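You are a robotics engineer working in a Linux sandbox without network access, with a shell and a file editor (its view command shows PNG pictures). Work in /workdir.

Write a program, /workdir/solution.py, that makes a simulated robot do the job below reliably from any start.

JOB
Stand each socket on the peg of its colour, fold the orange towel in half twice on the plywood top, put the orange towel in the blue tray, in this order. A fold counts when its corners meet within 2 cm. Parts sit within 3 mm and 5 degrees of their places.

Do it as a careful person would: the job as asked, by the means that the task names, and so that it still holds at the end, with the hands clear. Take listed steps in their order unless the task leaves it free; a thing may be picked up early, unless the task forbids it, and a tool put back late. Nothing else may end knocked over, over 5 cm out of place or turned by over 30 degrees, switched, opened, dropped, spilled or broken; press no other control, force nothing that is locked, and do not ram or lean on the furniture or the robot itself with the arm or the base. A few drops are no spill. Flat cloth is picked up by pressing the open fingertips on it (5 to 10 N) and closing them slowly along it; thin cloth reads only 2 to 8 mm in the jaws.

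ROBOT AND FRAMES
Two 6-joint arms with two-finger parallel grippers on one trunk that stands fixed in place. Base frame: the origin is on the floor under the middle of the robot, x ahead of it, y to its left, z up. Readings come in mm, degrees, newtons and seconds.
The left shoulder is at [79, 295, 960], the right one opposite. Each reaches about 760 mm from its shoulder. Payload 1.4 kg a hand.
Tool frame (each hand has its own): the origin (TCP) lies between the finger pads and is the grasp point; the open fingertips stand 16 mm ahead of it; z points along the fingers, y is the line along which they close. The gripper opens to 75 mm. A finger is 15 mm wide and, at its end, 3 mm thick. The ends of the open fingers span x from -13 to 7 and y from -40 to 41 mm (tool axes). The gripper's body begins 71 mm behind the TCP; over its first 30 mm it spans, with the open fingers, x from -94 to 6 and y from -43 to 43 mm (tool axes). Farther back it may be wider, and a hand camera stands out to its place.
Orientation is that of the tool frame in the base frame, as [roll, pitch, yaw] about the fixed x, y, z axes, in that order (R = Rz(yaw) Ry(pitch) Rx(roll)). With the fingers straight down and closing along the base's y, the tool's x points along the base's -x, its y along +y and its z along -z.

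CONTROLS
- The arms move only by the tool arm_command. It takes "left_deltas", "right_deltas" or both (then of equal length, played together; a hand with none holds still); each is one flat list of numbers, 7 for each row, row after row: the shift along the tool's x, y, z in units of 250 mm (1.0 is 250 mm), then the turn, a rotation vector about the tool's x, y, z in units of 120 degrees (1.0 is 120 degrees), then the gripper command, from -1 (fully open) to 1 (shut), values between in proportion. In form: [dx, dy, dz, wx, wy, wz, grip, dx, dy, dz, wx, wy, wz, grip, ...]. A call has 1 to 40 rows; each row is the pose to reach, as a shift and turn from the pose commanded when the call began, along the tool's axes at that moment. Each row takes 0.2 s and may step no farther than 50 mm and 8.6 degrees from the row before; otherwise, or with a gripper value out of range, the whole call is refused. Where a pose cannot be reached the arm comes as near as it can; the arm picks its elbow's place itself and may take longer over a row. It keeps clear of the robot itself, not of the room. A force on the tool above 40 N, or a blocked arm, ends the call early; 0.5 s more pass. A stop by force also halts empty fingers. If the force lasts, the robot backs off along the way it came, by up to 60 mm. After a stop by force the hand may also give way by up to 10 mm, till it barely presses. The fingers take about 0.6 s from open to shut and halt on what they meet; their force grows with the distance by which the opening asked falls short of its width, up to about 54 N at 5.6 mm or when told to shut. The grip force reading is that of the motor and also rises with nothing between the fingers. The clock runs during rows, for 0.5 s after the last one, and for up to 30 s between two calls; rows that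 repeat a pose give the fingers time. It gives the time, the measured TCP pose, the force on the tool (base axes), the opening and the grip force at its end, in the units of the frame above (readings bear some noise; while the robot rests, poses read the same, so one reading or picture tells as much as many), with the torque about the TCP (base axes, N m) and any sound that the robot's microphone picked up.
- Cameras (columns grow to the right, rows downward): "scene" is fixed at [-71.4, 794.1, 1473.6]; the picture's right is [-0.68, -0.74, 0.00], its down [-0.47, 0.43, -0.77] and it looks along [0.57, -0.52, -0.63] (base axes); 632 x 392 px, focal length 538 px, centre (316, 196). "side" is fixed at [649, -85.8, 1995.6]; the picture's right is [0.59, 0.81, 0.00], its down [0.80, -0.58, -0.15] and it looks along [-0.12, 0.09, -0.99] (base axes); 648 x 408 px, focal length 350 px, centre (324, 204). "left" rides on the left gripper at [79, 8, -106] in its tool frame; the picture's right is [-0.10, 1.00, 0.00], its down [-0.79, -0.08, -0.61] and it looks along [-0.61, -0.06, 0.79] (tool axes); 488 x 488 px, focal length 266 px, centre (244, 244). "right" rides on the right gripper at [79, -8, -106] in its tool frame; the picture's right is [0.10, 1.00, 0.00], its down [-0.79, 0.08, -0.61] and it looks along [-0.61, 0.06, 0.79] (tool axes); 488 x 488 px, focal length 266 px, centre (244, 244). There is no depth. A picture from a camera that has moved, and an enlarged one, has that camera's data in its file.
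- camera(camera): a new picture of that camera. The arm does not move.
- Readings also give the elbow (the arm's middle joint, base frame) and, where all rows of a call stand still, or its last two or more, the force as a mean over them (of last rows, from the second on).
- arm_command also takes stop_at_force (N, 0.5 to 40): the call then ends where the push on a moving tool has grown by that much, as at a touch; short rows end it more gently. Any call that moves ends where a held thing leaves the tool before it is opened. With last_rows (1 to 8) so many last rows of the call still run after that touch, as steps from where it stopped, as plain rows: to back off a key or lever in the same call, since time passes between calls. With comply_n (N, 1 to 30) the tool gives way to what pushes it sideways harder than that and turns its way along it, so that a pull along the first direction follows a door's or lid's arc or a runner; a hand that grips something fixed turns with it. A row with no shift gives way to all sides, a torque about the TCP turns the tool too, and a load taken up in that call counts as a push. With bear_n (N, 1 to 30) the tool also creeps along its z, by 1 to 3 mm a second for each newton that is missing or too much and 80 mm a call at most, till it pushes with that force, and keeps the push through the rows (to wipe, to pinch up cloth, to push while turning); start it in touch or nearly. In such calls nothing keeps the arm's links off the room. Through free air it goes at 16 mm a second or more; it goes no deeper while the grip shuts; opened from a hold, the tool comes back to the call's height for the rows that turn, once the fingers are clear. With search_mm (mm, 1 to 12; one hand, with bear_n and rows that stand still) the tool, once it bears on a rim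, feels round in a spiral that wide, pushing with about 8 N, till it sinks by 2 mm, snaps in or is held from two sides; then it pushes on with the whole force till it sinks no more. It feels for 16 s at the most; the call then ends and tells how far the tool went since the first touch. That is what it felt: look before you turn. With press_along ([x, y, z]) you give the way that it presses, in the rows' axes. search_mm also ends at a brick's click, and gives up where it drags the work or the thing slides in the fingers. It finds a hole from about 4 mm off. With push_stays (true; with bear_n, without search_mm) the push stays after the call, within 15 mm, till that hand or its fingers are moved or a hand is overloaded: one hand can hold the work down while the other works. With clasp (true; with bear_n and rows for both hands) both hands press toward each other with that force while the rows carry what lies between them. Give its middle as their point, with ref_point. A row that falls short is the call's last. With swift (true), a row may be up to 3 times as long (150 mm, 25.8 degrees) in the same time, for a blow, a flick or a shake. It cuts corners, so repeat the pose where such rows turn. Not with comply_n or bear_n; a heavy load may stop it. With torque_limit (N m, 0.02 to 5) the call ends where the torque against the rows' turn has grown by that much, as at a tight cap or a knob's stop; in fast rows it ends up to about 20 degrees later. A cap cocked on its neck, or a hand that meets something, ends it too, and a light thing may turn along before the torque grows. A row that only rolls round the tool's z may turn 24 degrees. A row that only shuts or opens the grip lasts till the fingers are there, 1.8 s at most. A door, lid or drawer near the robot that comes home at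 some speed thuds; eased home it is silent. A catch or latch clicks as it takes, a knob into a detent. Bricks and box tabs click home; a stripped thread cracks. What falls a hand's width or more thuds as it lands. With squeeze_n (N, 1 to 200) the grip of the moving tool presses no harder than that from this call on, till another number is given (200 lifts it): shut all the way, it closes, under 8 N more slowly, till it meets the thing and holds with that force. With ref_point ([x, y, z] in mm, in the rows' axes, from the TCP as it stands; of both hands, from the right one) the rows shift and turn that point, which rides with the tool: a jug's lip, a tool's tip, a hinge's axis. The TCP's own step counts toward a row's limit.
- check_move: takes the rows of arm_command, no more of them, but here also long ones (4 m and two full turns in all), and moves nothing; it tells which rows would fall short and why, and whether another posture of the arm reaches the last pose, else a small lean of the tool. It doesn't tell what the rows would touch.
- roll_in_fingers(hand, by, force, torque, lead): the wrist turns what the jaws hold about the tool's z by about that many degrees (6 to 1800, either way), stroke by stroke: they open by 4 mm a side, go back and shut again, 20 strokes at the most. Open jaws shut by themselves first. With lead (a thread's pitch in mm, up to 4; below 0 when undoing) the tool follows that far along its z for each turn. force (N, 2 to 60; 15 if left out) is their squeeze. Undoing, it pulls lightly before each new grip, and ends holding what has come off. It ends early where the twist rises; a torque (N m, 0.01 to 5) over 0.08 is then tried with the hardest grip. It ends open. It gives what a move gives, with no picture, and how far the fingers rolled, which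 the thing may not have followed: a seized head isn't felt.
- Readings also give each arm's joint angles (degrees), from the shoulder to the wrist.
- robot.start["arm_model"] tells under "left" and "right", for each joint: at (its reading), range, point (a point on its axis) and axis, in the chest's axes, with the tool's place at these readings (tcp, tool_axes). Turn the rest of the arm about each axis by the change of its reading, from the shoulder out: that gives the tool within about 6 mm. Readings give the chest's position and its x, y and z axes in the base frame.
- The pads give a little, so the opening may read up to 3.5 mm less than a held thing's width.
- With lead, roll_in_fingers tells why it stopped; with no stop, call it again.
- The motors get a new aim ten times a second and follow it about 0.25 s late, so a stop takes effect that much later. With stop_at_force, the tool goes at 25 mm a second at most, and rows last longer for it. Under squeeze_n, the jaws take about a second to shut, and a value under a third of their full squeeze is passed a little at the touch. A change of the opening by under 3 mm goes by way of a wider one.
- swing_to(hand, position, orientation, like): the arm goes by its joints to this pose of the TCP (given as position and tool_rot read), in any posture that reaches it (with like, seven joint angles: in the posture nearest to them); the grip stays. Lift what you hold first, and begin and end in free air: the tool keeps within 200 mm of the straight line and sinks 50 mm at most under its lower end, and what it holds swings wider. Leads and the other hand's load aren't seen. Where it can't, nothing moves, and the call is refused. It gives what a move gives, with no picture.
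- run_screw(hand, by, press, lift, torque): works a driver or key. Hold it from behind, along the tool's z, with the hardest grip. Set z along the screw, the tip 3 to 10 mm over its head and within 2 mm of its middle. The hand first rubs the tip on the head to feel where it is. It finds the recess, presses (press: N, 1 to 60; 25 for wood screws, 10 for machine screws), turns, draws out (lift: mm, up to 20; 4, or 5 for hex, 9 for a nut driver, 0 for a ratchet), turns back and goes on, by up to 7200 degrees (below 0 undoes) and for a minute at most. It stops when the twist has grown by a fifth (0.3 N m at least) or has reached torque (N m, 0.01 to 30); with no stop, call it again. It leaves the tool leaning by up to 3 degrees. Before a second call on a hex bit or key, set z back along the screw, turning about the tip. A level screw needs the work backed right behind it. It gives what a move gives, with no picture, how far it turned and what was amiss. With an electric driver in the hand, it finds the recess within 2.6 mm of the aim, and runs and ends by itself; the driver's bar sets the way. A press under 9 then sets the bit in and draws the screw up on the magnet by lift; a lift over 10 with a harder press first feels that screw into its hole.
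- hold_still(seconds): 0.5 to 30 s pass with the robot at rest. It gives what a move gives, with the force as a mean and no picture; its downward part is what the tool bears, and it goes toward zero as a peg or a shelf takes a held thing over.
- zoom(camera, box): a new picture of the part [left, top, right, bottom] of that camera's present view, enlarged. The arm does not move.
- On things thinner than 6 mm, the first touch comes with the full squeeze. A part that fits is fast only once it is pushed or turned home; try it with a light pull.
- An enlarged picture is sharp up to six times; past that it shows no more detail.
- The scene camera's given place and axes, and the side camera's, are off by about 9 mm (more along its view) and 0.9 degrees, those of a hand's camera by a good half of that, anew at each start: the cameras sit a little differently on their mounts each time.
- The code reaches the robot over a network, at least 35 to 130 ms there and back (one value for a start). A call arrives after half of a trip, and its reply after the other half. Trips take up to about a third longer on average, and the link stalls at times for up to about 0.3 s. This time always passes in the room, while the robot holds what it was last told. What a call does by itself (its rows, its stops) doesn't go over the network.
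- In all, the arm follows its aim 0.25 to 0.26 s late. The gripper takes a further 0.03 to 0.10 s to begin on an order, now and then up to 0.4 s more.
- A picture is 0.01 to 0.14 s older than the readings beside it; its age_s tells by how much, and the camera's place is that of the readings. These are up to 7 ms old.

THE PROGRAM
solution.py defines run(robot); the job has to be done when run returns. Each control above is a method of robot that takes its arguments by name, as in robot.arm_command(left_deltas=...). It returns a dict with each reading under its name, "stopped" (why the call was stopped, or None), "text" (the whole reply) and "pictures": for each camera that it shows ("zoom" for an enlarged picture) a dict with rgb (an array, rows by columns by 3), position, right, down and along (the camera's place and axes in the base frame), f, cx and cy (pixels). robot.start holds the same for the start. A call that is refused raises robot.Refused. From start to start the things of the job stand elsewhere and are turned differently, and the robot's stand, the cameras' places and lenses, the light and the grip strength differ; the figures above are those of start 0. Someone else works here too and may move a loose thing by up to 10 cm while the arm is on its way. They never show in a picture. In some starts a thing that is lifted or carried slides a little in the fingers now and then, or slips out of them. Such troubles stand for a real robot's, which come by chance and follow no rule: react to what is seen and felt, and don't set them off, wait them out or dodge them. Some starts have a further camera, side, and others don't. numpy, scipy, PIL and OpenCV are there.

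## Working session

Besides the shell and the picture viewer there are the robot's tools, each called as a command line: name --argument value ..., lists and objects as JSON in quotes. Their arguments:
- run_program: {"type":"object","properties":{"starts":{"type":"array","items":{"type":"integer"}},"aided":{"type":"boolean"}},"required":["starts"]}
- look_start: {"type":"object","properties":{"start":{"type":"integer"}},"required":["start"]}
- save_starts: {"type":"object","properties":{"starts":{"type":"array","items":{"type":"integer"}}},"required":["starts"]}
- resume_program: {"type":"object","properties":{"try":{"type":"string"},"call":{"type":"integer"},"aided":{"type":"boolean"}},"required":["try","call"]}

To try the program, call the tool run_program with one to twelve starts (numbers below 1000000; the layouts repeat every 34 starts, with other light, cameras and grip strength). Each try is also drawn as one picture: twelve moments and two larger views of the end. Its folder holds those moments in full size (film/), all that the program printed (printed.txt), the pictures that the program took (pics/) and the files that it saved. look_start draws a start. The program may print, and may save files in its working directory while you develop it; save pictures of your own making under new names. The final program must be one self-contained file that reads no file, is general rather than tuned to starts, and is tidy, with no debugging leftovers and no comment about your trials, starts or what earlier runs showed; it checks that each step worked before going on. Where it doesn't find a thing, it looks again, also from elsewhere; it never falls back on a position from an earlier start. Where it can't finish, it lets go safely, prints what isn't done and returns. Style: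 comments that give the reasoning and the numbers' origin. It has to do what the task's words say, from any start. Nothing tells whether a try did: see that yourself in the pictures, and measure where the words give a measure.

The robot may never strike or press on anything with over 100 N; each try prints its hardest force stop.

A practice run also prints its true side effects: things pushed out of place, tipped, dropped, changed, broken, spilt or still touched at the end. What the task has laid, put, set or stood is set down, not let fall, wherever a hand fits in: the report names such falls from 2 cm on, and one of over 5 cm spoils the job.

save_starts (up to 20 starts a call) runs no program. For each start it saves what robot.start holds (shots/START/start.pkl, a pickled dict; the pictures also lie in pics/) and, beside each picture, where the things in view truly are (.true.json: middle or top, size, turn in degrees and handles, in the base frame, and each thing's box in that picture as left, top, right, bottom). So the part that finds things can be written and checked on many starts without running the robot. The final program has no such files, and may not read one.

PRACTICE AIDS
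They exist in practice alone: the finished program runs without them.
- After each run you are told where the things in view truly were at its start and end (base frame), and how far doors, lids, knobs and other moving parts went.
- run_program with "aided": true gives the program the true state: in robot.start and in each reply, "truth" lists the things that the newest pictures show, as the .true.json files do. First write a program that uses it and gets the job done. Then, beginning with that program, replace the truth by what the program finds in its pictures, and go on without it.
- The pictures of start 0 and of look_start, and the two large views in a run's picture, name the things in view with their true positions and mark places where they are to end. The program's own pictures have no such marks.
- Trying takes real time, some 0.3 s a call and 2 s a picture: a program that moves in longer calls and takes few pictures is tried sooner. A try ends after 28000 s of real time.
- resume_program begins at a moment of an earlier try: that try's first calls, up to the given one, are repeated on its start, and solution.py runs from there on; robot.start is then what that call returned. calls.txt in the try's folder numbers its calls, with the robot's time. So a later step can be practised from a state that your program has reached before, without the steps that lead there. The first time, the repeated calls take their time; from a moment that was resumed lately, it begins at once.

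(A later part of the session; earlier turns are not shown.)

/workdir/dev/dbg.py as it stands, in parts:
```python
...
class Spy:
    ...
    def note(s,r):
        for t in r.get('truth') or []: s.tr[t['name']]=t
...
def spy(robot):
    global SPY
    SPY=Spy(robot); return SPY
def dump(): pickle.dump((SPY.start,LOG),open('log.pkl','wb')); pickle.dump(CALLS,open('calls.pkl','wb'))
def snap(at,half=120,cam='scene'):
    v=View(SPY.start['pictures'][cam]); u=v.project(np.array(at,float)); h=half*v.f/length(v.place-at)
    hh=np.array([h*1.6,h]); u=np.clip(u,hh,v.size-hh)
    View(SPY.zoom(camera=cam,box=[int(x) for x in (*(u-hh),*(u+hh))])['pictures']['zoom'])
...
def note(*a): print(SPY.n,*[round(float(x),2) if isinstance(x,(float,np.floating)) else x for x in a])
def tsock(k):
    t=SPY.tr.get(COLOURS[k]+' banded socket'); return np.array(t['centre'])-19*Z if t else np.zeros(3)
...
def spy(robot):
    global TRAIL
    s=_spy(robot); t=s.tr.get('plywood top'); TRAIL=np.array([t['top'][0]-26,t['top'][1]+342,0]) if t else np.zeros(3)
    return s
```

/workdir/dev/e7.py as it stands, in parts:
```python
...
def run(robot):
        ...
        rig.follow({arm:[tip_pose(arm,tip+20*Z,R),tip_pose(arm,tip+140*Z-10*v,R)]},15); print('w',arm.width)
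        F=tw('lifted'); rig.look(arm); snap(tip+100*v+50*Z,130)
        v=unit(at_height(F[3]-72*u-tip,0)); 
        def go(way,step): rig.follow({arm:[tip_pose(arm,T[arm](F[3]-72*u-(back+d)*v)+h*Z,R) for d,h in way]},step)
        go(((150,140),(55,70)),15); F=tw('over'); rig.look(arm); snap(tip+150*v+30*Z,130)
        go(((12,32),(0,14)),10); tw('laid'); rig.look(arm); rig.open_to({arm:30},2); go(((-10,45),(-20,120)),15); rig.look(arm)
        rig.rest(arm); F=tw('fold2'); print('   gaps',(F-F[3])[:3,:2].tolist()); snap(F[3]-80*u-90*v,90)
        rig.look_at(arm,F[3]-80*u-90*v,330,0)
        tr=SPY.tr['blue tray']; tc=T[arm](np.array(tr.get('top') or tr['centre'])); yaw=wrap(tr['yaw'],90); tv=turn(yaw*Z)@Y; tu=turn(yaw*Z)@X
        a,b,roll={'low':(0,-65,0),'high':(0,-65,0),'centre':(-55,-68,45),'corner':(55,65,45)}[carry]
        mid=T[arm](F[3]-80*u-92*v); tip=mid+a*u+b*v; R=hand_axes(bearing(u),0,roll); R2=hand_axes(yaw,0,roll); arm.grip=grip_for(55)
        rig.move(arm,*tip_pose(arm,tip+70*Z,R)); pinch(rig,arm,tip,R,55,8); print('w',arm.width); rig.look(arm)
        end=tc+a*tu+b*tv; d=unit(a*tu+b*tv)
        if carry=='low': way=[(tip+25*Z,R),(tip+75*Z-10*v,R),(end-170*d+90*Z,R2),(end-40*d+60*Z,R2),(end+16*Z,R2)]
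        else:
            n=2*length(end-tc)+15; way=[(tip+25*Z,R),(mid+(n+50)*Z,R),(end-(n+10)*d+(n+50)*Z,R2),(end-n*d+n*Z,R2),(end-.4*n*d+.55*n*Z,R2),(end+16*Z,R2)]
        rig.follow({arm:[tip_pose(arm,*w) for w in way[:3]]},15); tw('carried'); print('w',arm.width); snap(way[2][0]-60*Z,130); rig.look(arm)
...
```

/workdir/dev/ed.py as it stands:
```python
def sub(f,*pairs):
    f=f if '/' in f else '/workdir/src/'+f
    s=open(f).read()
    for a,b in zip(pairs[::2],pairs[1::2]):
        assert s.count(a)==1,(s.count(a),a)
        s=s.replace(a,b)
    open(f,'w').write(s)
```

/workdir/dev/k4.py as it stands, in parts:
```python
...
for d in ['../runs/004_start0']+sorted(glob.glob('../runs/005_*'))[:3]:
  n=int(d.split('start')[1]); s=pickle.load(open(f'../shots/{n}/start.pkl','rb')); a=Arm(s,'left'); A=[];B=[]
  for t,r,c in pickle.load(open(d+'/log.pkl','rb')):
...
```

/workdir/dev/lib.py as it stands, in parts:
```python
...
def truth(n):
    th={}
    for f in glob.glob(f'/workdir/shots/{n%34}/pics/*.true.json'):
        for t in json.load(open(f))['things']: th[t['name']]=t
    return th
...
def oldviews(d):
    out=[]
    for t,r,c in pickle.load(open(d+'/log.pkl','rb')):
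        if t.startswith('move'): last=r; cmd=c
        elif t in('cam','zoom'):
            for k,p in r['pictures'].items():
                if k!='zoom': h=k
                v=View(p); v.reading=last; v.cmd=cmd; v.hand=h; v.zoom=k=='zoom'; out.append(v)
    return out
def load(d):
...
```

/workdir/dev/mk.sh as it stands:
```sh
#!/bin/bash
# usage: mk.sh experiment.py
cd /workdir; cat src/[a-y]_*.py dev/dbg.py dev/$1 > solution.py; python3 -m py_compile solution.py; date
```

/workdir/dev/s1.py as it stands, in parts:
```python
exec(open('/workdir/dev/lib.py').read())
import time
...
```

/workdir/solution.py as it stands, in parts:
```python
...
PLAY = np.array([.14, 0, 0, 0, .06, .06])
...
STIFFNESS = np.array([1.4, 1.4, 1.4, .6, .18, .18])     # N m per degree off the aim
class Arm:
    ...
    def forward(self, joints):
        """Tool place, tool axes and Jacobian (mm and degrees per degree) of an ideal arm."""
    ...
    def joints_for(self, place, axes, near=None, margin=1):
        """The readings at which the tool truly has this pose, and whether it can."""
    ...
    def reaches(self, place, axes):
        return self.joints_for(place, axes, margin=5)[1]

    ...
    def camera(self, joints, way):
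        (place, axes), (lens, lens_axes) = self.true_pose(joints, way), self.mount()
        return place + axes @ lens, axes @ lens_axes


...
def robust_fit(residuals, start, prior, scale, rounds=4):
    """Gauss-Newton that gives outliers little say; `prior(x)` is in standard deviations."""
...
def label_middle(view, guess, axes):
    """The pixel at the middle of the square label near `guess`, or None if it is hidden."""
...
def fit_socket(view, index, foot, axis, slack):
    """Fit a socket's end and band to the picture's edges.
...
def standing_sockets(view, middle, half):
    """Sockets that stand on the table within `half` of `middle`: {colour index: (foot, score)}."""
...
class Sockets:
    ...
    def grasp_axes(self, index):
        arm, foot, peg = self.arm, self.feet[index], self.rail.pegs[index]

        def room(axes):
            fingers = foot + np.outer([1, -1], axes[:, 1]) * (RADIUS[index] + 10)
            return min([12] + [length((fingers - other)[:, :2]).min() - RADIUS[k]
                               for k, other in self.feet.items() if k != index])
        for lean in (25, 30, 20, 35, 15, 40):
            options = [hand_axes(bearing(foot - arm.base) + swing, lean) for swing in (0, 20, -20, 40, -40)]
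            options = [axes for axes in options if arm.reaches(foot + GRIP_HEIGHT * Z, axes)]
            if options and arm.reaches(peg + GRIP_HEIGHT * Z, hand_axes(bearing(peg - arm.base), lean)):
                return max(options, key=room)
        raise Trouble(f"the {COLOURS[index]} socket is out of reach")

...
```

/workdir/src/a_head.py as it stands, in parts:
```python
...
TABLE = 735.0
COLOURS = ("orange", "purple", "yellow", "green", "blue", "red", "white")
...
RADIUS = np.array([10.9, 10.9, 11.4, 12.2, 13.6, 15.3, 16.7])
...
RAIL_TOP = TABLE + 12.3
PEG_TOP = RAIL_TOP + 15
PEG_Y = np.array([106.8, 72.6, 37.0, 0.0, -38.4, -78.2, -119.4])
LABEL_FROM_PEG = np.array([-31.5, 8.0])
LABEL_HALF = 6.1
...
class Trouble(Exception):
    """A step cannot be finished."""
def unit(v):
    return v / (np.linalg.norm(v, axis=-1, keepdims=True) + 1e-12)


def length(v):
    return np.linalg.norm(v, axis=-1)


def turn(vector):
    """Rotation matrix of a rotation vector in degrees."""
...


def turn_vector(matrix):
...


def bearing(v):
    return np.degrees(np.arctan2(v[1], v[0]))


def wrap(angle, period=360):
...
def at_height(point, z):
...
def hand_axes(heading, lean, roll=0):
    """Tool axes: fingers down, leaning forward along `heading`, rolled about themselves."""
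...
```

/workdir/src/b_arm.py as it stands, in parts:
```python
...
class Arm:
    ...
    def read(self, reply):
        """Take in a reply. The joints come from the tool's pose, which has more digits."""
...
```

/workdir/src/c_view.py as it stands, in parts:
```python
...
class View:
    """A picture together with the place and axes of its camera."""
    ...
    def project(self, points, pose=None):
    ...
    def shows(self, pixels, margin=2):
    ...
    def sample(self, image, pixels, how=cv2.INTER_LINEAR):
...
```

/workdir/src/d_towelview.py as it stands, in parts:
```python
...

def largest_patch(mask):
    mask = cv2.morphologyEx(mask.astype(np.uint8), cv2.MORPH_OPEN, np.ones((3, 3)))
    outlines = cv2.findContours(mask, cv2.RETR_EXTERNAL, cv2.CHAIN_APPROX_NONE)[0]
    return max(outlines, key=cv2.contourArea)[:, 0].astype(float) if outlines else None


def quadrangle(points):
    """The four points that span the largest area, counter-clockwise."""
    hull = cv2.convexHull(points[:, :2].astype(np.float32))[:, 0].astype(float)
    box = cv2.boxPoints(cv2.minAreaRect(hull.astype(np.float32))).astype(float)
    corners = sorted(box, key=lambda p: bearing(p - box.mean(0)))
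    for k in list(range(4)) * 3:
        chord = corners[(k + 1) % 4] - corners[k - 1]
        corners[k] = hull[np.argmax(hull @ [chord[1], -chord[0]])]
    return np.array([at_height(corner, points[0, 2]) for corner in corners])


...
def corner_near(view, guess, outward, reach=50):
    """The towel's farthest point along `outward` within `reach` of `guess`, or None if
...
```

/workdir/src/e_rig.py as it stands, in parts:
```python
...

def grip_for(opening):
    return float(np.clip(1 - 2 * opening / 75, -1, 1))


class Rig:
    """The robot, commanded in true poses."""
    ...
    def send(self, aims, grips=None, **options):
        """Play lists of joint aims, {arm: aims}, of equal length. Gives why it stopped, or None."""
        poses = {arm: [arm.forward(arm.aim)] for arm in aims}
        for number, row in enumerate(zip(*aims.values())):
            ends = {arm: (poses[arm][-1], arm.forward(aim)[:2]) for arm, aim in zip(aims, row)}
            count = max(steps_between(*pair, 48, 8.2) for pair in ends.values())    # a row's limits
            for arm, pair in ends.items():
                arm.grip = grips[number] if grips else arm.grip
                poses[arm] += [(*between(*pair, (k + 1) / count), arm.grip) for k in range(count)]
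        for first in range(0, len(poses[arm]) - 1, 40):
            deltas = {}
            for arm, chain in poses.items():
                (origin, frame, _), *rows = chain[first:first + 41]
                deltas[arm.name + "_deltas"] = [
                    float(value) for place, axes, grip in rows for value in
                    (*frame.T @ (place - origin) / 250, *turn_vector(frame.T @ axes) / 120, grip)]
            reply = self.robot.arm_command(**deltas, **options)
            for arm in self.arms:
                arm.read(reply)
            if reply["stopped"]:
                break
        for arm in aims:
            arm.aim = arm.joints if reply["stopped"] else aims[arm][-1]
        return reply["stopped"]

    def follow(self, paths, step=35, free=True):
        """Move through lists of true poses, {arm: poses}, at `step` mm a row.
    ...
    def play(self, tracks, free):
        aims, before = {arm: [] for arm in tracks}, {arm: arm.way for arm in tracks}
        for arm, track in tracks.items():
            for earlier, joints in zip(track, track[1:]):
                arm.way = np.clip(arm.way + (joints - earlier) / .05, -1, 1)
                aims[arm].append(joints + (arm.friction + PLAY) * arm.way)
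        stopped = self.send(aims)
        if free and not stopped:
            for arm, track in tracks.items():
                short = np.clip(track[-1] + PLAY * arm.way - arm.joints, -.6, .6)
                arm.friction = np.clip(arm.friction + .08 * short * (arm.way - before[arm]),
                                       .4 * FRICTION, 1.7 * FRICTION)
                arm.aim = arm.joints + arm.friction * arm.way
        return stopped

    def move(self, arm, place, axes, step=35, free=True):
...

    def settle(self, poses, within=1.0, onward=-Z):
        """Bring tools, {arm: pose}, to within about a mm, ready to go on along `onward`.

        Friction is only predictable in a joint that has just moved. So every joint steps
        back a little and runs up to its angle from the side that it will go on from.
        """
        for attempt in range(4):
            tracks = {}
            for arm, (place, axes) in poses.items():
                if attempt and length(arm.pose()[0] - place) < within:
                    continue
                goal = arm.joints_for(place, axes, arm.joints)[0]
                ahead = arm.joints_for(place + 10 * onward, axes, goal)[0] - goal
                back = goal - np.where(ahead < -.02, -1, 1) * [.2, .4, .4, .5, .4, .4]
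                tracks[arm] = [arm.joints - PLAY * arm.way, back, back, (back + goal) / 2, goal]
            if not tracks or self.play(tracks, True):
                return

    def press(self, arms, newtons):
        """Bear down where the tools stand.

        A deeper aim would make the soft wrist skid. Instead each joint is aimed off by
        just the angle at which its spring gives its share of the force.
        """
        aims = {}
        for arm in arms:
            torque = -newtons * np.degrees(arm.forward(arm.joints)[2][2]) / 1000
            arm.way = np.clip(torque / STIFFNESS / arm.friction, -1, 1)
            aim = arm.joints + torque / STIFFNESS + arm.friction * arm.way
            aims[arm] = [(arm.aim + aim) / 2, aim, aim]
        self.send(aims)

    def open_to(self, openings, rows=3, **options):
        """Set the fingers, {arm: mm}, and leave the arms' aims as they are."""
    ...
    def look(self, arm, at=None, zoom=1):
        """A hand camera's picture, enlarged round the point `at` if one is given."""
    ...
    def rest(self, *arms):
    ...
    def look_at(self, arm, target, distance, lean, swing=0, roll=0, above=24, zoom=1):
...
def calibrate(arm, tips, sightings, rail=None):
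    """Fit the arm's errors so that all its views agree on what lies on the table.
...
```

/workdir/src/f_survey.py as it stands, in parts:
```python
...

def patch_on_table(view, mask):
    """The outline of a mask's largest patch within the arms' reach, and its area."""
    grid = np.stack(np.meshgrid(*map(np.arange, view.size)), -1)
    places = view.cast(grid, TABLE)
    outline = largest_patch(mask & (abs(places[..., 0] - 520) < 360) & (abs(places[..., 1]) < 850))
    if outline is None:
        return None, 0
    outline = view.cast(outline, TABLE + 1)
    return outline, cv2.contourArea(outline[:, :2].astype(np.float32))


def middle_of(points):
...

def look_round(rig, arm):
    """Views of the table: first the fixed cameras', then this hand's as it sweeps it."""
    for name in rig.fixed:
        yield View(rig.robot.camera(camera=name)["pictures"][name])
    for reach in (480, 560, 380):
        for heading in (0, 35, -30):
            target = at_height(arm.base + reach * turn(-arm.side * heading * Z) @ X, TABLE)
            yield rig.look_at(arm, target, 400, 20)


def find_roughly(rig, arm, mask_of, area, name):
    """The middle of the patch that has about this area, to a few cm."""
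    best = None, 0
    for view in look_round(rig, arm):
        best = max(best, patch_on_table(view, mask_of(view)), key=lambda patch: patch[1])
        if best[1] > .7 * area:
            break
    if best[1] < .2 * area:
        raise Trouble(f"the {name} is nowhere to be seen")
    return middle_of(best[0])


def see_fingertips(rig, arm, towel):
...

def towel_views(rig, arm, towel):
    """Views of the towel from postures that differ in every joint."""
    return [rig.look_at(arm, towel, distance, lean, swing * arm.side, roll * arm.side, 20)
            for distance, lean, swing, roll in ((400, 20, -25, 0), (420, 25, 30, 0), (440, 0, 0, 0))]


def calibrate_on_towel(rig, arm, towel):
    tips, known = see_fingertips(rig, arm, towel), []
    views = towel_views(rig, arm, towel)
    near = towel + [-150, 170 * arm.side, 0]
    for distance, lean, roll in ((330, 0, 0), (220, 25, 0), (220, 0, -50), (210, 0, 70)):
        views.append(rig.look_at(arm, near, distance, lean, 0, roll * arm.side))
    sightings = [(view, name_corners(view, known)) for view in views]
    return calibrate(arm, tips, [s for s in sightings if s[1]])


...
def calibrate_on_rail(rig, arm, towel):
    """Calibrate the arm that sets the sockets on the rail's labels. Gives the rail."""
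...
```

```bash
cd /workdir && cat > dev/t3.py <<'EOF'
exec(open('/workdir/dev/lib.py').read())
def tray_mask(view):
    hue, saturation, value = cv2.split(view.hsv)
    return (abs(hue - 212) < 22) & (saturation > .33) & (saturation * value > .06)
ims=[]
for n in range(34):
    s=pickle.load(open(f'shots/{n}/start.pkl','rb')); t=truth(n)['blue tray']; c=np.array(t.get('top') or t['centre']); o=[]
    for k in('scene','side','right'):
        if k not in s['pictures']: continue
        v=View(s['pictures'][k]); g=c+np.array([[a,b,0] for a in range(-90,91,15) for b in range(-90,91,15)]); u=v.project(g); h=v.sample(v.hsv,u[v.shows(u)]) if v.shows(u).any() else np.zeros((0,3))
        h=h[(abs(h[:,0]-210)<45)&(h[:,1]>.2)&(h[:,2]>.12)]
        out,a=patch_on_table(v,tray_mask(v))
        if len(h)>30: o.append('%s h%d s%.2f v%.2f A%d %s'%(k[:2],np.median(h[:,0]),*np.percentile(h[:,1:],20,axis=0),a/1000,(middle_of(out)-c)[:2].astype(int) if a else ''))
        elif a>3000: o.append('%s ?A%d %s'%(k[:2],a/1000,(middle_of(out)-c)[:2].astype(int)))
    T=truth(n)['plywood top']['top']; print(n,np.array(T[:2],int),(c-T)[:2].astype(int),int(wrap(t['yaw'],90)),' | '.join(o))
EOF
python3 dev/t3.py
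```

```text
0 [580 -20] [  41 -419] 3 sc h212 s0.38 v0.26 A35 [  73 -115] | si h213 s0.51 v0.47 A69 [3 4] | ri h212 s0.57 v0.50 A26 [ 5 46]
1 [630  30] [ -54 -395] -2 sc h211 s0.51 v0.53 A52 [10 22] | si h212 s0.58 v0.49 A72 [11  4] | ri h212 s0.63 v0.49 A33 [-9 60]
2 [630  30] [-107 -407] -2 sc h212 s0.44 v0.40 A65 [ 5 39] | si h212 s0.57 v0.61 A74 [18  7] | ri h211 s0.60 v0.42 A39 [ 5 -1]
3 [530 -20] [ -29 -396] -17 sc h211 s0.54 v0.40 A65 [13 49] | si h210 s0.50 v0.40 A24 [-52 -71] | ri h212 s0.58 v0.46 A19 [20 58]
4 [630  30] [ -59 -415] -14 sc h212 s0.57 v0.53 A55 [ 15 -51] | si h213 s0.54 v0.65 A73 [ 17 -11] | ri h211 s0.59 v0.67 A45 [73  3]
5 [580 -20] [ -16 -394] 15 sc h210 s0.52 v0.47 A53 [17 -3] | si h211 s0.47 v0.57 A69 [ 0 -9] | ri h210 s0.58 v0.64 A39 [42 22]
6 [630 -70] [ -91 -384] 0 sc h213 s0.57 v0.47 A62 [ 1 16] | si h213 s0.57 v0.50 A73 [ 13 -15] | ri h212 s0.62 v0.50 A28 [23 58]
7 [ 580 -120] [ -35 -403] -16 sc h210 s0.56 v0.47 A29 [-62 -25] | si h211 s0.53 v0.58 A71 [ -4 -21] | ri ?A17 [43 90]
8 [580 -20] [  55 -389] -12 sc h215 s0.34 v0.19 A21 [ 8 43] | si h214 s0.57 v0.58 A72 [ 13 -10] | ri h213 s0.57 v0.46 A29 [  9 -63]
9 [530  80] [ -29 -419] 26 sc h212 s0.56 v0.50 A46 [-24   1] | si h213 s0.53 v0.69 A72 [  8 -19] | ri h211 s0.62 v0.67 A37 [46 79]
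10 [580 -20] [ -44 -394] -2 sc h212 s0.58 v0.50 A72 [ 10 -31] | si h211 s0.57 v0.51 A71 [ 10 -10] | ri h211 s0.58 v0.60 A30 [50 36]
11 [480  30] [ -71 -391] -2 sc h212 s0.47 v0.37 A28 [-25 -34] | si h212 s0.46 v0.59 A69 [ -5 -15] | ri h210 s0.57 v0.50 A30 [12 87]
12 [580 -20] [  48 -402] -19 sc h212 s0.51 v0.52 A76 [ 44 -73] | si h211 s0.51 v0.39 A71 [  0 -12] | ri h212 s0.64 v0.52 A20 [-2 11]
13 [ 530 -120] [ -67 -407] -13 sc h210 s0.53 v0.31 A84 [ -19 -106] | si h212 s0.58 v0.35 A52 [112 -38] | ri h211 s0.58 v0.50 A33 [43 45]
14 [580 -70] [ -49 -382] 6 sc ?A9 [65 69] | si h214 s0.46 v0.54 A68 [-2  2] | ri h212 s0.57 v0.50 A26 [23 79]
15 [580 -70] [ -96 -397] -1 sc h214 s0.42 v0.25 A21 [-7 46] | si h212 s0.52 v0.58 A71 [  6 -17] | ri h212 s0.59 v0.55 A31 [54 85]
16 [530 -20] [ -14 -382] 11 sc h211 s0.54 v0.54 A73 [14 -9] | si h212 s0.55 v0.33 A53 [-33  49] | ri h211 s0.61 v0.61 A36 [82 84]
17 [580  30] [  15 -406] -9 sc h212 s0.44 v0.27 A26 [ 3 18] | si h211 s0.45 v0.60 A69 [  2 -10] | ri h210 s0.57 v0.51 A30 [44 23]
18 [530  30] [  57 -385] 20 sc ?A10 [-87 -32] | si h213 s0.47 v0.52 A70 [  2 -17] | ri h211 s0.59 v0.47 A45 [-5  5]
19 [480 -20] [  -2 -403] 4 sc h212 s0.38 v0.28 A21 [-42 -55] | si h213 s0.45 v0.69 A69 [ 0 -2] | ri h212 s0.59 v0.62 A29 [39 84]
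20 [480 -20] [   4 -412] 8 sc h211 s0.43 v0.29 A23 [51 29] | si h211 s0.41 v0.69 A68 [  9 -10] | ri h211 s0.63 v0.53 A41 [33 94]
21 [580  30] [  -1 -424] -5 sc h210 s0.55 v0.50 A47 [ 50 -29] | si h210 s0.55 v0.53 A71 [ 12 -26] | ri h210 s0.61 v0.54 A23 [12 51]
22 [530 -70] [ -85 -389] -11 sc h212 s0.46 v0.26 A14 [98 41] | si h212 s0.51 v0.50 A69 [ 8 -2] | ri ?A18 [31 95]
23 [530  30] [ -18 -424] 5 sc h212 s0.43 v0.30 A21 [47 82] | si h214 s0.47 v0.66 A69 [-10  -7] | ri h211 s0.54 v0.47 A30 [ 0 70]
24 [580 -70] [ -67 -395] 14 sc h210 s0.54 v0.61 A75 [-13 -43] | si h211 s0.58 v0.48 A72 [ 20 -12] | ri h210 s0.61 v0.45 A24 [  0 118]
25 [480  30] [  23 -363] -6 sc h209 s0.46 v0.58 A16 [-75 -65] | si h210 s0.49 v0.72 A69 [-3  0] | ri h208 s0.58 v0.68 A34 [60 58]
26 [580 -70] [  17 -412] -10 sc h211 s0.56 v0.41 A72 [  0 -23] | si h212 s0.51 v0.46 A68 [-5  6] | ri h211 s0.60 v0.56 A17 [59 47]
27 [630 -70] [ -74 -403] 17 sc h212 s0.51 v0.55 A81 [ 26 -57] | si h212 s0.53 v0.53 A73 [  6 -23] | ri h211 s0.58 v0.63 A30 [55 65]
28 [ 580 -120] [ -44 -373] 7 sc h210 s0.54 v0.43 A70 [22  1] | si h210 s0.53 v0.47 A48 [-41 -76] | ri h210 s0.56 v0.51 A24 [  2 108]
29 [480 -20] [  24 -376] 3 sc h211 s0.43 v0.28 A17 [94 -5] | si h212 s0.49 v0.50 A71 [  2 -11] | ri h211 s0.60 v0.42 A38 [15 68]
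30 [630 -70] [  42 -397] 13 sc h212 s0.56 v0.41 A71 [18 -3] | si h213 s0.59 v0.47 A73 [ 7 -7] | ri h211 s0.60 v0.50 A32 [52 -6]
31 [ 580 -120] [ -80 -390] 11 sc ?A5 [148 -64] | si h211 s0.45 v0.62 A71 [ -3 -19] | ri h211 s0.56 v0.58 A22 [ 8 93]
32 [530 -20] [  47 -375] 11 sc ?A7 [ 54 104] | si h209 s0.48 v0.57 A67 [ 7 -1] | ri h207 s0.55 v0.56 A39 [-4 21]
33 [580  30] [ -74 -410] 2 sc h212 s0.55 v0.55 A77 [ 20 -32] | si h213 s0.54 v0.61 A71 [ 2 -1] | ri h212 s0.62 v0.55 A30 [20 88]
```

```bash
cd /workdir && cat > /tmp/p.py <<'EOF'
exec(open('/workdir/dev/ed.py').read())
sub('a_head.py',"[-31.5, 8.0]","[-30.5, 8.0]")
sub('e_rig.py',
"""        for arm in aims:
            arm.aim = arm.joints if reply["stopped"] else aims[arm][-1]
""","""        for arm in self.arms:           # a stop resets the command of both arms
            arm.aim = arm.joints if reply["stopped"] else aims.get(arm, [arm.aim])[-1]
""",
"""                deltas[arm.name + "_deltas"] = [
                    float(value) for place, axes, grip in rows for value in
                    (*frame.T @ (place - origin) / 250, *turn_vector(frame.T @ axes) / 120, grip)]
""","""                deltas[arm.name + "_deltas"] = as_deltas(origin, rows)
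""","(origin, frame, _), *rows = chain","origin, *rows = chain",
"""def grip_for(opening):""",'''def as_deltas(origin, rows):
    """Rows of (place, axes, grip) in arm_command's form, from the commanded pose `origin`."""
    start, frame = origin[:2]
    return [float(value) for place, axes, grip in rows for value in
            (*frame.T @ (place - start) / 250, *turn_vector(frame.T @ axes) / 120, grip)]


def grip_for(opening):''',
"""                arm.aim = arm.joints + arm.friction * arm.way
        return stopped
""","""                off = arm.joints + arm.friction * arm.way - arm.aim
                arm.aim = arm.aim + off - np.clip(.35 * off, -.2, .2)   # that part is chance
        return stopped
""",
"def settle(self, poses, within=1.0, onward=-Z):","def settle(self, arm, place, axes, within):",
'''"""Bring tools, {arm: pose}, to within about a mm, ready to go on along `onward`.''','''"""Bring the tool to `within` mm of a pose, ready to go straight down from it.''',
"""        for attempt in range(4):
            tracks = {}
            for arm, (place, axes) in poses.items():
                if attempt and length(arm.pose()[0] - place) < within:
                    continue
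                goal = arm.joints_for(place, axes, arm.joints)[0]
                ahead = arm.joints_for(place + 10 * onward, axes, goal)[0] - goal
                back = goal - np.where(ahead < -.02, -1, 1) * [.2, .4, .4, .5, .4, .4]
                tracks[arm] = [arm.joints - PLAY * arm.way, back, back, (back + goal) / 2, goal]
            if not tracks or self.play(tracks, True):
                return
""",'''        goal = arm.joints_for(place, axes, arm.joints)[0]
        onward = arm.joints_for(place - 10 * Z, axes, goal)[0] - goal
        back = goal - np.where(onward < -.02, -1, 1) * [.3, .5, .5, .6, .5, .5]
        for _ in range(3):
            track = [arm.joints - PLAY * arm.way, back, back, (back + goal) / 2, goal]
            if self.play({arm: track}, True) or length((arm.pose()[0] - place) * [1, 1, .5]) < within:
                return

    def can_reach(self, arm, place, axes):
        """Whether the joints reach this pose and the robot's own body leaves room for it."""
        joints, reached = arm.joints_for(place, axes, margin=5)
        deltas = as_deltas(arm.forward(arm.aim), [(*arm.forward(joints)[:2], arm.grip)])
        return reached and "fall short" not in self.robot.check_move(**{arm.name + "_deltas": deltas})["text"]
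''',
'''def press(self, arms, newtons):
        """Bear down where the tools stand.''','''def press(self, arm, newtons):
        """Bear down where the tool stands.''',
"""        aims = {}
        for arm in arms:
            torque = -newtons * np.degrees(arm.forward(arm.joints)[2][2]) / 1000
            arm.way = np.clip(torque / STIFFNESS / arm.friction, -1, 1)
            aim = arm.joints + torque / STIFFNESS + arm.friction * arm.way
            aims[arm] = [(arm.aim + aim) / 2, aim, aim]
        self.send(aims)
""","""        torque = -newtons * np.degrees(arm.forward(arm.joints)[2][2]) / 1000
        arm.way = np.clip(torque / STIFFNESS / arm.friction, -1, 1)
        aim = arm.joints + torque / STIFFNESS + arm.friction * arm.way
        self.send({arm: [(arm.aim + aim) / 2, aim, aim]})
""")
sub('d_towelview.py',"def largest_patch(mask):",'''def tray_mask(view):
    hue, saturation, value = cv2.split(view.hsv)
    return (abs(hue - 211) < 13) & (saturation > .38) & (saturation * value > .08)


def largest_patch(mask):''',
"def quadrangle(points):",'''def footprint(views, mask_of, z):
    """The outline of the largest patch that the views show on the level z, and its area.

    The views are laid out on a 2 mm grid that covers what the arms can reach.
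    """
    cells = np.stack(np.meshgrid(np.arange(150., 900, 2), np.arange(-850., 850, 2), [z]), -1)[:, :, 0]
    covered = False
    for view in views:
        pixels = view.project(cells)
        covered = covered | view.shows(pixels) & (view.sample(mask_of(view).astype(np.float32), pixels) > .5)
    outline = largest_patch(covered)
    if outline is None:
        return None, 0
    return cells[tuple(outline.astype(int).T[::-1])], 4 * cv2.contourArea(outline.astype(np.float32))


def middle_of(points):
    return at_height(cv2.minAreaRect(points[:, :2].astype(np.float32))[0], TABLE)


def quadrangle(points):''')
s=open('/workdir/src/f_survey.py').read()
s=s[:s.index('def patch_on_table')]+s[s.index('def look_round'):]
open('/workdir/src/f_survey.py','w').write(s)
sub('f_survey.py',"patch_on_table(view, mask_of(view))","footprint([view], mask_of, TABLE)",
'''def towel_views(rig, arm, towel):
    """Views of the towel from postures that differ in every joint."""
    return [rig.look_at(arm, towel, distance, lean, swing * arm.side, roll * arm.side, 20)
            for distance, lean, swing, roll in ((400, 20, -25, 0), (420, 25, 30, 0), (440, 0, 0, 0))]


def calibrate_on_towel(rig, arm, towel):
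    tips, known = see_fingertips(rig, arm, towel), []
    views = towel_views(rig, arm, towel)
''','''def calibrate_on_towel(rig, arm, towel):
    tips, known = see_fingertips(rig, arm, towel), []
    views = [rig.look_at(arm, towel, distance, lean, swing * arm.side, 0, 20)
             for distance, lean, swing in ((400, 20, -25), (420, 25, 30), (440, 0, 0))]
''',"    return calibrate(arm, tips, [s for s in sightings if s[1]])\n",
"""    misfit = calibrate(arm, tips, [s for s in sightings if s[1]])[2]
    note('cal', [len(s[1]) for s in sightings], arm.errors, misfit)  #D
""")
EOF
python3 /tmp/p.py
cat > src/h_sockets.py <<'EOF'
# ---------------------------------------------------------------- setting the sockets

GRIP_HEIGHT = 33        # of the TCP over a socket's foot: the pads then cover its upper half
# Where to look for loose sockets, from the rail's middle: in front of it, then round about.
SURVEY = ((-115, -80), (-115, 160), (-220, 40), (-130, 320), (-130, -240), (0, 130), (0, -110))


def anchor(view, rail):
    """Correct a view's camera by the labels that it shows. Gives their number."""
    labels = {k: label_middle(view, rail.labels[k], rail.axes)
              for k in np.flatnonzero(view.shows(view.project(rail.labels)))}
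    labels = {k: pixel for k, pixel in labels.items() if pixel is not None}
    if labels:
        def pose(v):
            place, axes = view.arm.camera(view.joints + v[:6], view.way)
            return place + v[6:], axes

        def misfit(v):
            return (view.project(rail.labels[list(labels)], pose(v)) - list(labels.values())).ravel()
        fit = np.zeros(9)
        for scale in (5, .6):
            fit = robust_fit(misfit, fit, lambda v: v / np.repeat([.15, .7], [6, 3]), scale, 3)
        view.place, view.axes = pose(fit)
    return len(labels)


class Sockets:
    """Takes the sockets from the table to their pegs."""

    def __init__(self, rig, arm, rail):
        self.rig, self.arm, self.rail = rig, arm, rail
        self.loose, self.seated = {}, set()

    def survey(self, wanted):
        """Find the loose sockets anew, looking farther afield until the wanted one shows."""
        self.loose, scores = {}, {}
        for number, offset in enumerate(SURVEY):
            middle = at_height(self.rail.pegs[3] + self.rail.axes[:, :2] @ offset, TABLE)
            view = self.rig.look_at(self.arm, middle, 330, 10, above=18)
            for index, (foot, score) in standing_sockets(view, middle, (160, 190)).items():
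                if index not in self.seated and score > scores.get(index, 0):
                    self.loose[index], scores[index] = foot, score
            if number and wanted in self.loose:
                break
        note('survey', number, {k: (int(length(p - tsock(k))), round(float(scores[k]), 1)) for k, p in self.loose.items()})  #D

    def grasp_axes(self, index):
        """A hand direction that suits the socket and its peg and keeps off the neighbours.

        A lean of 25 degrees lets the camera see under the held socket and reaches far pegs.
        """
        arm, foot, peg = self.arm, self.loose[index], self.rail.pegs[index]

        def crowding(axes):
            fingers = foot + np.outer([1, -1], axes[:, 1]) * (RADIUS[index] + 10)
            return -min([12] + [length((fingers - other)[:, :2]).min() - RADIUS[k]
                                for k, other in self.loose.items() if k != index])
        for lean in (25, 30, 18, 35, 10, 2, 40, -6):
            if arm.reaches(peg + GRIP_HEIGHT * Z, hand_axes(bearing(peg - arm.base), lean)):
                options = [hand_axes(bearing(foot - arm.base) + swing, lean) for swing in (0, 20, -20, 40, -40)]
                for axes in sorted(options, key=crowding)[:2]:
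                    if self.rig.can_reach(arm, foot + (GRIP_HEIGHT - 5) * Z - 8 * X, axes):
                        return axes
        raise Trouble(f"the {COLOURS[index]} socket is out of reach")

    def pick(self, index):
        """Grasp a standing socket. Gives its foot and axis in the tool's frame, or None."""
        rig, arm, guess = self.rig, self.arm, self.loose[index]
        axes = self.grasp_axes(index)
        arm.grip = grip_for(2 * RADIUS[index] + 14)
        rig.move(arm, guess + 76 * Z, axes)
        view = rig.look(arm, guess + 22 * Z, 2)
        found = standing_sockets(view, guess, (18, 18))
        if index not in found:
            return None
        foot, _, agree = fit_socket(view, index, found[index][0], Z, [3, 3, .5, .5, .5, .01])
        if agree < .4:
            return None
        self.loose[index] = foot
        place = foot + GRIP_HEIGHT * Z + 1.5 * axes[:, 0]
        rig.settle(arm, place + 28 * Z, axes, 2.2)
        rig.move(arm, place, axes, 9)
        rig.open_to({arm: 0}, 2)
        place, axes = arm.pose()
        note(COLOURS[index], 'held', arm.width, axes.T @ (foot + GRIP_HEIGHT * Z - place), round(agree, 2))  #D
        return (axes.T @ (foot - place) * [1, 0, 1], axes.T @ Z) if self.holds(index) else None

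    def holds(self, index):
        return abs(self.arm.width - 2 * RADIUS[index] + 1) < 4

    def see_held(self, index, hold):
        """Measure the held socket against the rail, both in one picture.

        Gives the socket in the tool's frame, and how far it is from sitting on its peg.
        """
        (place, axes), peg = self.arm.pose(), self.rail.pegs[index]
        view = self.rig.look(self.arm, peg + 14 * Z, 2)
        foot, axis = place + axes @ hold[0], axes @ hold[1]
        best = fit_socket(view, index, foot, axis, [3, 2, 3, 3, 3, .01])
        if best[2] < .65:               # it has slid or swung between the pads
            for swing in (0, -10, 10, -20, 20, -30, 30):
                swung = turn(swing * axes[:, 1])
                for slide in (0, 3, 6, 9, 12, -3):
                    fit = fit_socket(view, index, place + swung @ (foot - place) - slide * Z,
                                     swung @ axis, [3, 2, 3, 6, 6, .01])
                    best = max(best, fit, key=lambda f: f[2])
        if best[2] > .45:
            foot, axis, _ = best
        in_view = view.axes.T @ (foot - view.place)
        labels = anchor(view, self.rail)
        over = view.place + view.axes @ in_view - peg
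        note('  hover', axes.T @ (foot - place) - hold[0], axis[:2] * 57, round(best[2], 2), labels, over)  #D
        return (axes.T @ (foot - place), axes.T @ axis), over

    def set_down(self, index, hold):
        """Carry the held socket to its peg and lower it. Tells whether it went all the way."""
        rig, arm, peg = self.rig, self.arm, self.rail.pegs[index]
        start, axes = arm.pose()
        path = [(start + 12 * Z, axes), (start + 60 * Z, axes)]     # clears a seated socket by 10 mm
        axes = turn((bearing(peg - arm.base) - bearing(axes[:, 1]) + 90) * Z) @ axes
        place = at_height(peg, PEG_TOP + 7) - axes @ hold[0]
        rig.follow({arm: path + [(at_height(place, start[2] + 60), axes), (place, axes)]}, 25)
        for _ in range(6):
            if not self.holds(index):
                break
            rig.settle(arm, place, axes, 2)
            hold, over = self.see_held(index, hold)
            place, axes = arm.pose()
            seat = place + axes @ hold[0] - over
            tilt = np.degrees(np.cross(axes @ hold[1], Z))
            axes = turn(tilt * (length(tilt) > 2)) @ axes
            place = seat + (PEG_TOP + 7 - RAIL_TOP) * Z - axes @ hold[0]
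            if length(tilt) > 5 or length(over[:2]) > 6:
                continue
            if length(tilt) > 2 or length(over[:2]) > .9:
                rig.settle(arm, place, axes, 1.2)
            # A socket that meets the peg's top skids forward, so err a little on the near side.
            rig.move(arm, seat - axes @ hold[0] - [.3, 0, 2], axes, 4, False)
            short = (arm.pose()[0] + axes @ hold[0] - seat)[2]
            note('  down', arm.pose()[0] + axes @ hold[0] - seat, arm.force)  #D
            if short < 4:
                return True
            rig.move(arm, place + 3 * Z, axes, 8)
        return False

    def let_go(self, index):
        """Open just enough to clear the socket, as its neighbours are close, and rise."""
        place, axes = self.arm.pose()
        self.rig.open_to({self.arm: 2 * RADIUS[index] + 6}, 2)
        self.rig.move(self.arm, at_height(place, max(place[2], TABLE + 92)), axes, 15)

    def put_back(self, index, hold):
        place, axes = self.arm.pose()
        goal = self.loose[index] - axes @ hold[0]
        self.rig.follow({self.arm: [(at_height(place, goal[2] + 60), axes), (goal + 60 * Z, axes)]}, 25)
        self.rig.move(self.arm, goal - Z, axes, 8, False)

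    def is_seated(self, index, view):
        anchor(view, self.rail)
        peg = self.rail.pegs[index]
        foot, axis, agree = fit_socket(view, index, peg, Z, [3, 3, .5, 2, 2, .01])
        note('  seat', foot - peg, round(agree, 2), tsock(index) - [*TRAIL[:2], 0] - PEG_Y[index] * Y)  #D
        return agree > .5 and length(foot - peg) < 3.5 and axis[2] > np.cos(np.radians(5))

    def seat(self, index):
        for attempt in range(5):
            if attempt or index not in self.loose:
                self.survey(index)
            if index not in self.loose:
                return
            hold = self.pick(index)
            down = hold and self.set_down(index, hold)
            if hold and not down and self.holds(index):
                self.put_back(index, hold)
            self.let_go(index)
            if down and self.is_seated(index, self.rig.look(self.arm, self.rail.pegs[index] + 14 * Z, 2)):
                self.seated.add(index)
                del self.loose[index]
                return

    def run(self):
        for index in range(len(COLOURS)):       # smallest first, as on the leaflet
            self.seat(index)


EOF
cat > src/g_cloth.py <<'EOF'
# ---------------------------------------------------------------- handling cloth

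TIP = np.array([4, 0, 16.])             # between the fingers' ends, in the tool's frame


def tip_pose(arm, tip, axes):
    """The pose with the fingertips at `tip`, leaning outward as far as the reach demands."""
    hinge = np.cross(unit(at_height(tip - arm.base, 0)), Z)
    for lean in range(0, 45, 3):
        leaning = turn(lean * hinge) @ axes
        if arm.reaches(tip - leaning @ TIP, leaning):
            return tip - leaning @ TIP, leaning
    return tip - axes @ TIP, axes


def tip_of(arm):
    place, axes = arm.pose()
    return place + axes @ TIP


def pinch(rig, arm, tip, axes, opening, newtons=6):
    """Press the open fingertips down round `tip` and shut them slowly, raising a pleat."""
    place, axes = tip_pose(arm, at_height(tip, TABLE), axes)
    arm.grip = grip_for(opening)
    rig.move(arm, place + 24 * Z, axes, 25)
    rig.settle(arm, place + 22 * Z, axes, 2.5)
    rig.move(arm, place - Z, axes, 6, False)
    for _ in range(4):                  # a pleat that gives way ends the call and the push with it
        rig.press(arm, newtons)
        note('  touch', tip_of(arm) - at_height(tip, TABLE), arm.pose()[1][2, 1] * 57, arm.force)  #D
        openings = [*np.arange(arm.width - 3.2, 0, -3.2), 0, 0]
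        if not rig.send({arm: [arm.aim] * len(openings)}, grips=[grip_for(mm) for mm in openings]):
            break
    note('  pinch', arm.name, arm.width, tip_of(arm) - at_height(tip, TABLE))  #D


EOF
cat > src/i_towel.py <<'EOF'
class Towel:
    """Folds the towel and draws it into the tray."""

    def __init__(self, rig, middle):
        self.rig, self.middle = rig, middle

    def outline_of(self, guess, mask_of, z, offsets):
        """Look straight along the table at a thing, and again if it was not in the middle."""
        rig, arm = self.rig, self.rig.right
        for _ in range(3):
            views = [rig.look_at(arm, guess + offset * X, 340 + abs(offset), 0, -bearing(guess - arm.base), above=22)
                     for offset in offsets]
            outline, area = footprint(views, mask_of, z)
            if outline is None or length(middle_of(outline) - guess) < 35:
                break
            guess = middle_of(outline)
        return outline, area

    def survey(self, offsets=(0,)):
        """The towel's corners: near left, near right, far right, far left."""
        outline, self.area = self.outline_of(self.middle, cloth_mask, TABLE + 2, offsets)
        if outline is None:
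            raise Trouble("the towel is nowhere to be seen")
        self.middle, corners = middle_of(outline), quadrangle(outline)
        corners = np.roll(corners, -np.argmax(corners @ (Y - X)), 0)
        note('towel', length(corners - np.roll(corners, -1, 0)).round(), int(self.area))  #D
        return corners

    def glide(self, hands, forward, way, step):
        """Move fingertips, {arm: (spot, axes)}, through (mm forward of the spot, mm high)."""
        return self.rig.follow({arm: [tip_pose(arm, at_height(spot + ahead * forward, TABLE + height), axes)
                                      for ahead, height in way] for arm, (spot, axes) in hands.items()}, step)

    def fold_over(self, hands, corners, forward, pile):
        for way, step in (((-135, 125), (-50, 60 + pile)), 15), (((-12, 28 + pile),), 12):
            self.glide(hands, forward, way, step)
            for arm, (spot, axes) in hands.items():
                across = np.cross(Z, forward)
                outward = unit(forward + np.sign((corners[arm] - spot) @ across) * across)
                seen = corner_near(self.rig.look(arm), corners[arm], outward)
                note('  far', arm.name, arm.width, None if seen is None else seen - corners[arm])  #D
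                if seen is not None:
                    hands[arm], corners[arm] = (spot + seen - corners[arm], axes), seen
        self.glide(hands, forward, [(0, 8 + pile)], 8)
        note('  laid', *[tip_of(arm) - at_height(h[0], TABLE) for arm, h in hands.items()]); tw('laid')  #D
        [self.rig.look(arm) for arm in hands]  #D
        self.rig.open_to({arm: 26 for arm in hands}, 2)
        self.glide(hands, forward, [(VAR['brush'], 12 + pile)], 10)
        self.glide(hands, forward, [(VAR['brush'] + 5, 40), (30, 100)], 20)
        [self.rig.look(arm) for arm in hands]  #D

    def first_fold(self):
        rig = self.rig
        corners = self.survey((70, -70))
        ahead = unit(corners[2] + corners[3] - corners[0] - corners[1])
        left = np.cross(Z, ahead)
        inward = {arm: 15 * ahead - 20 * arm.side * left for arm in rig.arms}
        hands = {arm: (corner + inward[arm], hand_axes(bearing(ahead), 0, 90 * arm.side))
                 for arm, corner in zip(rig.arms, corners)}
        for arm in rig.arms:
            arm.grip = grip_for(40)
        self.glide(hands, ahead, [(0, 75)], 35)
        own = {}
        for arm, guess in zip(rig.arms, corners):
            for attempt in range(3):
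                corner = corner_near(rig.look(arm), guess, unit(arm.side * left - ahead))
                if corner is None:
                    raise Trouble("corner not seen")
                own[arm] = corner - guess
                pinch(rig, arm, corner + inward[arm], hands[arm][1], 40)
                if arm.width > 1.7:
                    break
                rig.open_to({arm: 40}, 4)
                self.glide({arm: hands[arm]}, ahead, [(0, 75)], 25)
        self.glide({arm: (spot + own[arm], axes) for arm, (spot, axes) in hands.items()}, ahead, [(0, 20)], 10)
        far, half = max(corners[:, 0].min() + 175, 470), length(corners[0] - corners[1]) / 2
        half = 185
        targets = {arm: own[arm] + [far, self.middle[1] + 10 + arm.side * half, TABLE + 1] for arm in rig.arms}
        hands = {arm: (targets[arm] - [31, 21 * arm.side, 0], hand_axes(0, 0, 90 * arm.side)) for arm in rig.arms}
        self.glide(hands, X, [(-204, 135)], 15)
        self.fold_over(hands, targets, X, 0)
        rig.rest(rig.left)
        self.middle = at_height(targets[rig.right] + [-80, half, 0], TABLE)
        gaps('fold1', ((0, 3), (1, 2)))  #D

    def second_fold(self):
        rig, arm = self.rig, self.rig.right
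        arm.grip = -1
        corners = self.survey()
        left = unit(corners[0] + corners[3] - corners[1] - corners[2])
        ahead = np.cross(left, Z)
        opening = VAR['open2']
        axes, inward = hand_axes(bearing(ahead), 0), (opening / 2 - VAR['out2']) * left - 70 * ahead
        arm.grip = grip_for(opening)
        self.glide({arm: (corners[2] + inward, axes)}, ahead, [(25, 85)], 35)
        corner = corner_near(rig.look(arm), corners[2], unit(ahead - left))
        note('  corner', None if corner is None else corner - corners[2])  #D
        if corner is None:
            corner = corners[2]
        pinch(rig, arm, corner + inward, turn(VAR['tilt2'] * ahead) @ axes, opening, VAR['n2'])
        rig.look(arm, tip_of(arm), 2)  #D
        self.glide({arm: (corner + inward, axes)}, left, [(0, 20), (-10, 140)], 15)
        rig.look(arm); note('  w', arm.width); tw('lifted')  #D
        target = corner + (inward @ left + 270 - (opening - 50)) * left
        hands = {arm: (target - 70 * ahead - (opening - VAR['out2'] - 8) * left, axes)}
        targets = {arm: target}
        self.fold_over(hands, targets, left, 5)
        self.middle = at_height(targets[arm] - 80 * ahead - 92 * left, TABLE)
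        gaps('fold2', ((0, 3), (1, 3), (2, 3)))  #D

    def to_tray(self):
        rig, arm = self.rig, self.rig.right
        arm.grip = -1
        rig.rest(arm)
        outline, _ = self.outline_of(find_roughly(rig, arm, tray_mask, 70000, "tray"), tray_mask, TABLE + 30, (50, -50))
        centre, size, yaw = cv2.minAreaRect(outline[:, :2].astype(np.float32))
        centre, inlet = at_height(centre, TABLE), turn(wrap(yaw, 90) * Z) @ -Y
        note('tray', centre - ttray()[0], np.array(size), wrap(yaw - ttray()[1], 90))  #D
        corners = self.survey()
        ahead = unit(corners[2] - corners[1])
        left = np.cross(Z, ahead)
        opening = VAR['open3']
        spot, axes = (corners[1] + corners[2]) / 2 + (opening / 2 - 6) * left, hand_axes(bearing(ahead), 0)
        arm.grip = grip_for(opening)
        self.glide({arm: (spot, axes)}, left, [(0, 70)], 35)
        pinch(rig, arm, spot, turn(2 * ahead) @ axes, opening, 8)
        rig.look(arm)  #D
        high = VAR['high']
        self.glide({arm: (spot, axes)}, -left, [(0, 20), (15, high)], 15)
        hands = {arm: (centre, hand_axes(bearing(inlet) + 90, 0))}
        self.glide(hands, inlet, [(max(-170, (spot - centre) @ inlet + 60), high), (-40, high)], 15)
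        rig.look(arm); snap(centre - 100 * inlet, 150); gaps('rim', ((0, 3), (1, 3), (2, 3)))  #D
        self.glide(hands, inlet, [(50, 45), (78, 18)], 12)
        note('  w', arm.width); rig.look(arm)  #D
        rig.open_to({arm: 40}, 2)
        self.glide(hands, inlet, [(78, 100)], 15)
        arm.grip = -1
        self.middle = centre
        self.survey()
        gaps('end', ((0, 3), (1, 3), (2, 3)))  #D


EOF
cat >> dev/dbg.py <<'EOF'
def tw(tag):
    if 'orange towel' in SPY.tr: c=own(); print(SPY.n,tag,c.astype(int).tolist(),SPY.tr['orange towel'].get('top_z'))
def gaps(tag,pairs):
    if 'orange towel' in SPY.tr:
        c=own(); t=SPY.tr['orange towel']; print(SPY.n,'GAP',tag,*[(c[a]-c[b]).astype(int) for a,b in pairs],c[3].astype(int),t.get('lies_open'),t.get('top_z'))
def ttray():
    t=SPY.tr.get('blue tray'); return (np.array(t.get('top') or t['centre']),t['yaw']) if t else (np.zeros(3),0)
def quiet():
    import sys,builtins
    f=open('out.txt','w'); p=builtins.print
    globals()['print']=lambda *a,**k:p(*a,file=f,flush=True,**k)
def layout():
    t=SPY.tr['plywood top']['top']; c=ttray()[0]; return int(c[0]-t[0]),int(c[1]-t[1])
EOF
cat > dev/e10.py <<'EOF'
KEYS=[(41,-419),(-107,-407),(-16,-394),(-91,-384),(-29,-419),(-71,-391),(48,-402),(-67,-407),(-2,-403),(23,-363),(42,-397),(-80,-390)]
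def run(robot):
    global VAR
    rig=Rig(spy(robot)); quiet()
    k=int(np.argmin(length(np.array(KEYS)-layout())))
    VAR=dict(brush=(50,35)[k%2],open2=(50,60)[k//6],out2=5,tilt2=(0,2,4)[k%3],n2=7,open3=60,high=(55,75)[k//3%2]); print(k,VAR)
    try:
        rig.rest(*rig.arms)
        towel=find_roughly(rig,rig.left,cloth_mask,117000,'towel')
        rail=calibrate_on_rail(rig,rig.left,towel)
        Sockets(rig,rig.left,rail).run()
        rig.rest(rig.left)
        towel=find_roughly(rig,rig.right,cloth_mask,117000,'towel')
        calibrate_on_towel(rig,rig.right,towel)
        t=Towel(rig,towel); t.first_fold(); t.second_fold(); t.to_tray(); rig.rest(*rig.arms)
    except Exception:
        import traceback; print(traceback.format_exc())
    finally: dump()
EOF
dev/mk.sh e10.py; python3 -m pyflakes solution.py 2>&1 | head
```

```text
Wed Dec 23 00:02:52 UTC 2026
python3.13: No module named pyflakes
```

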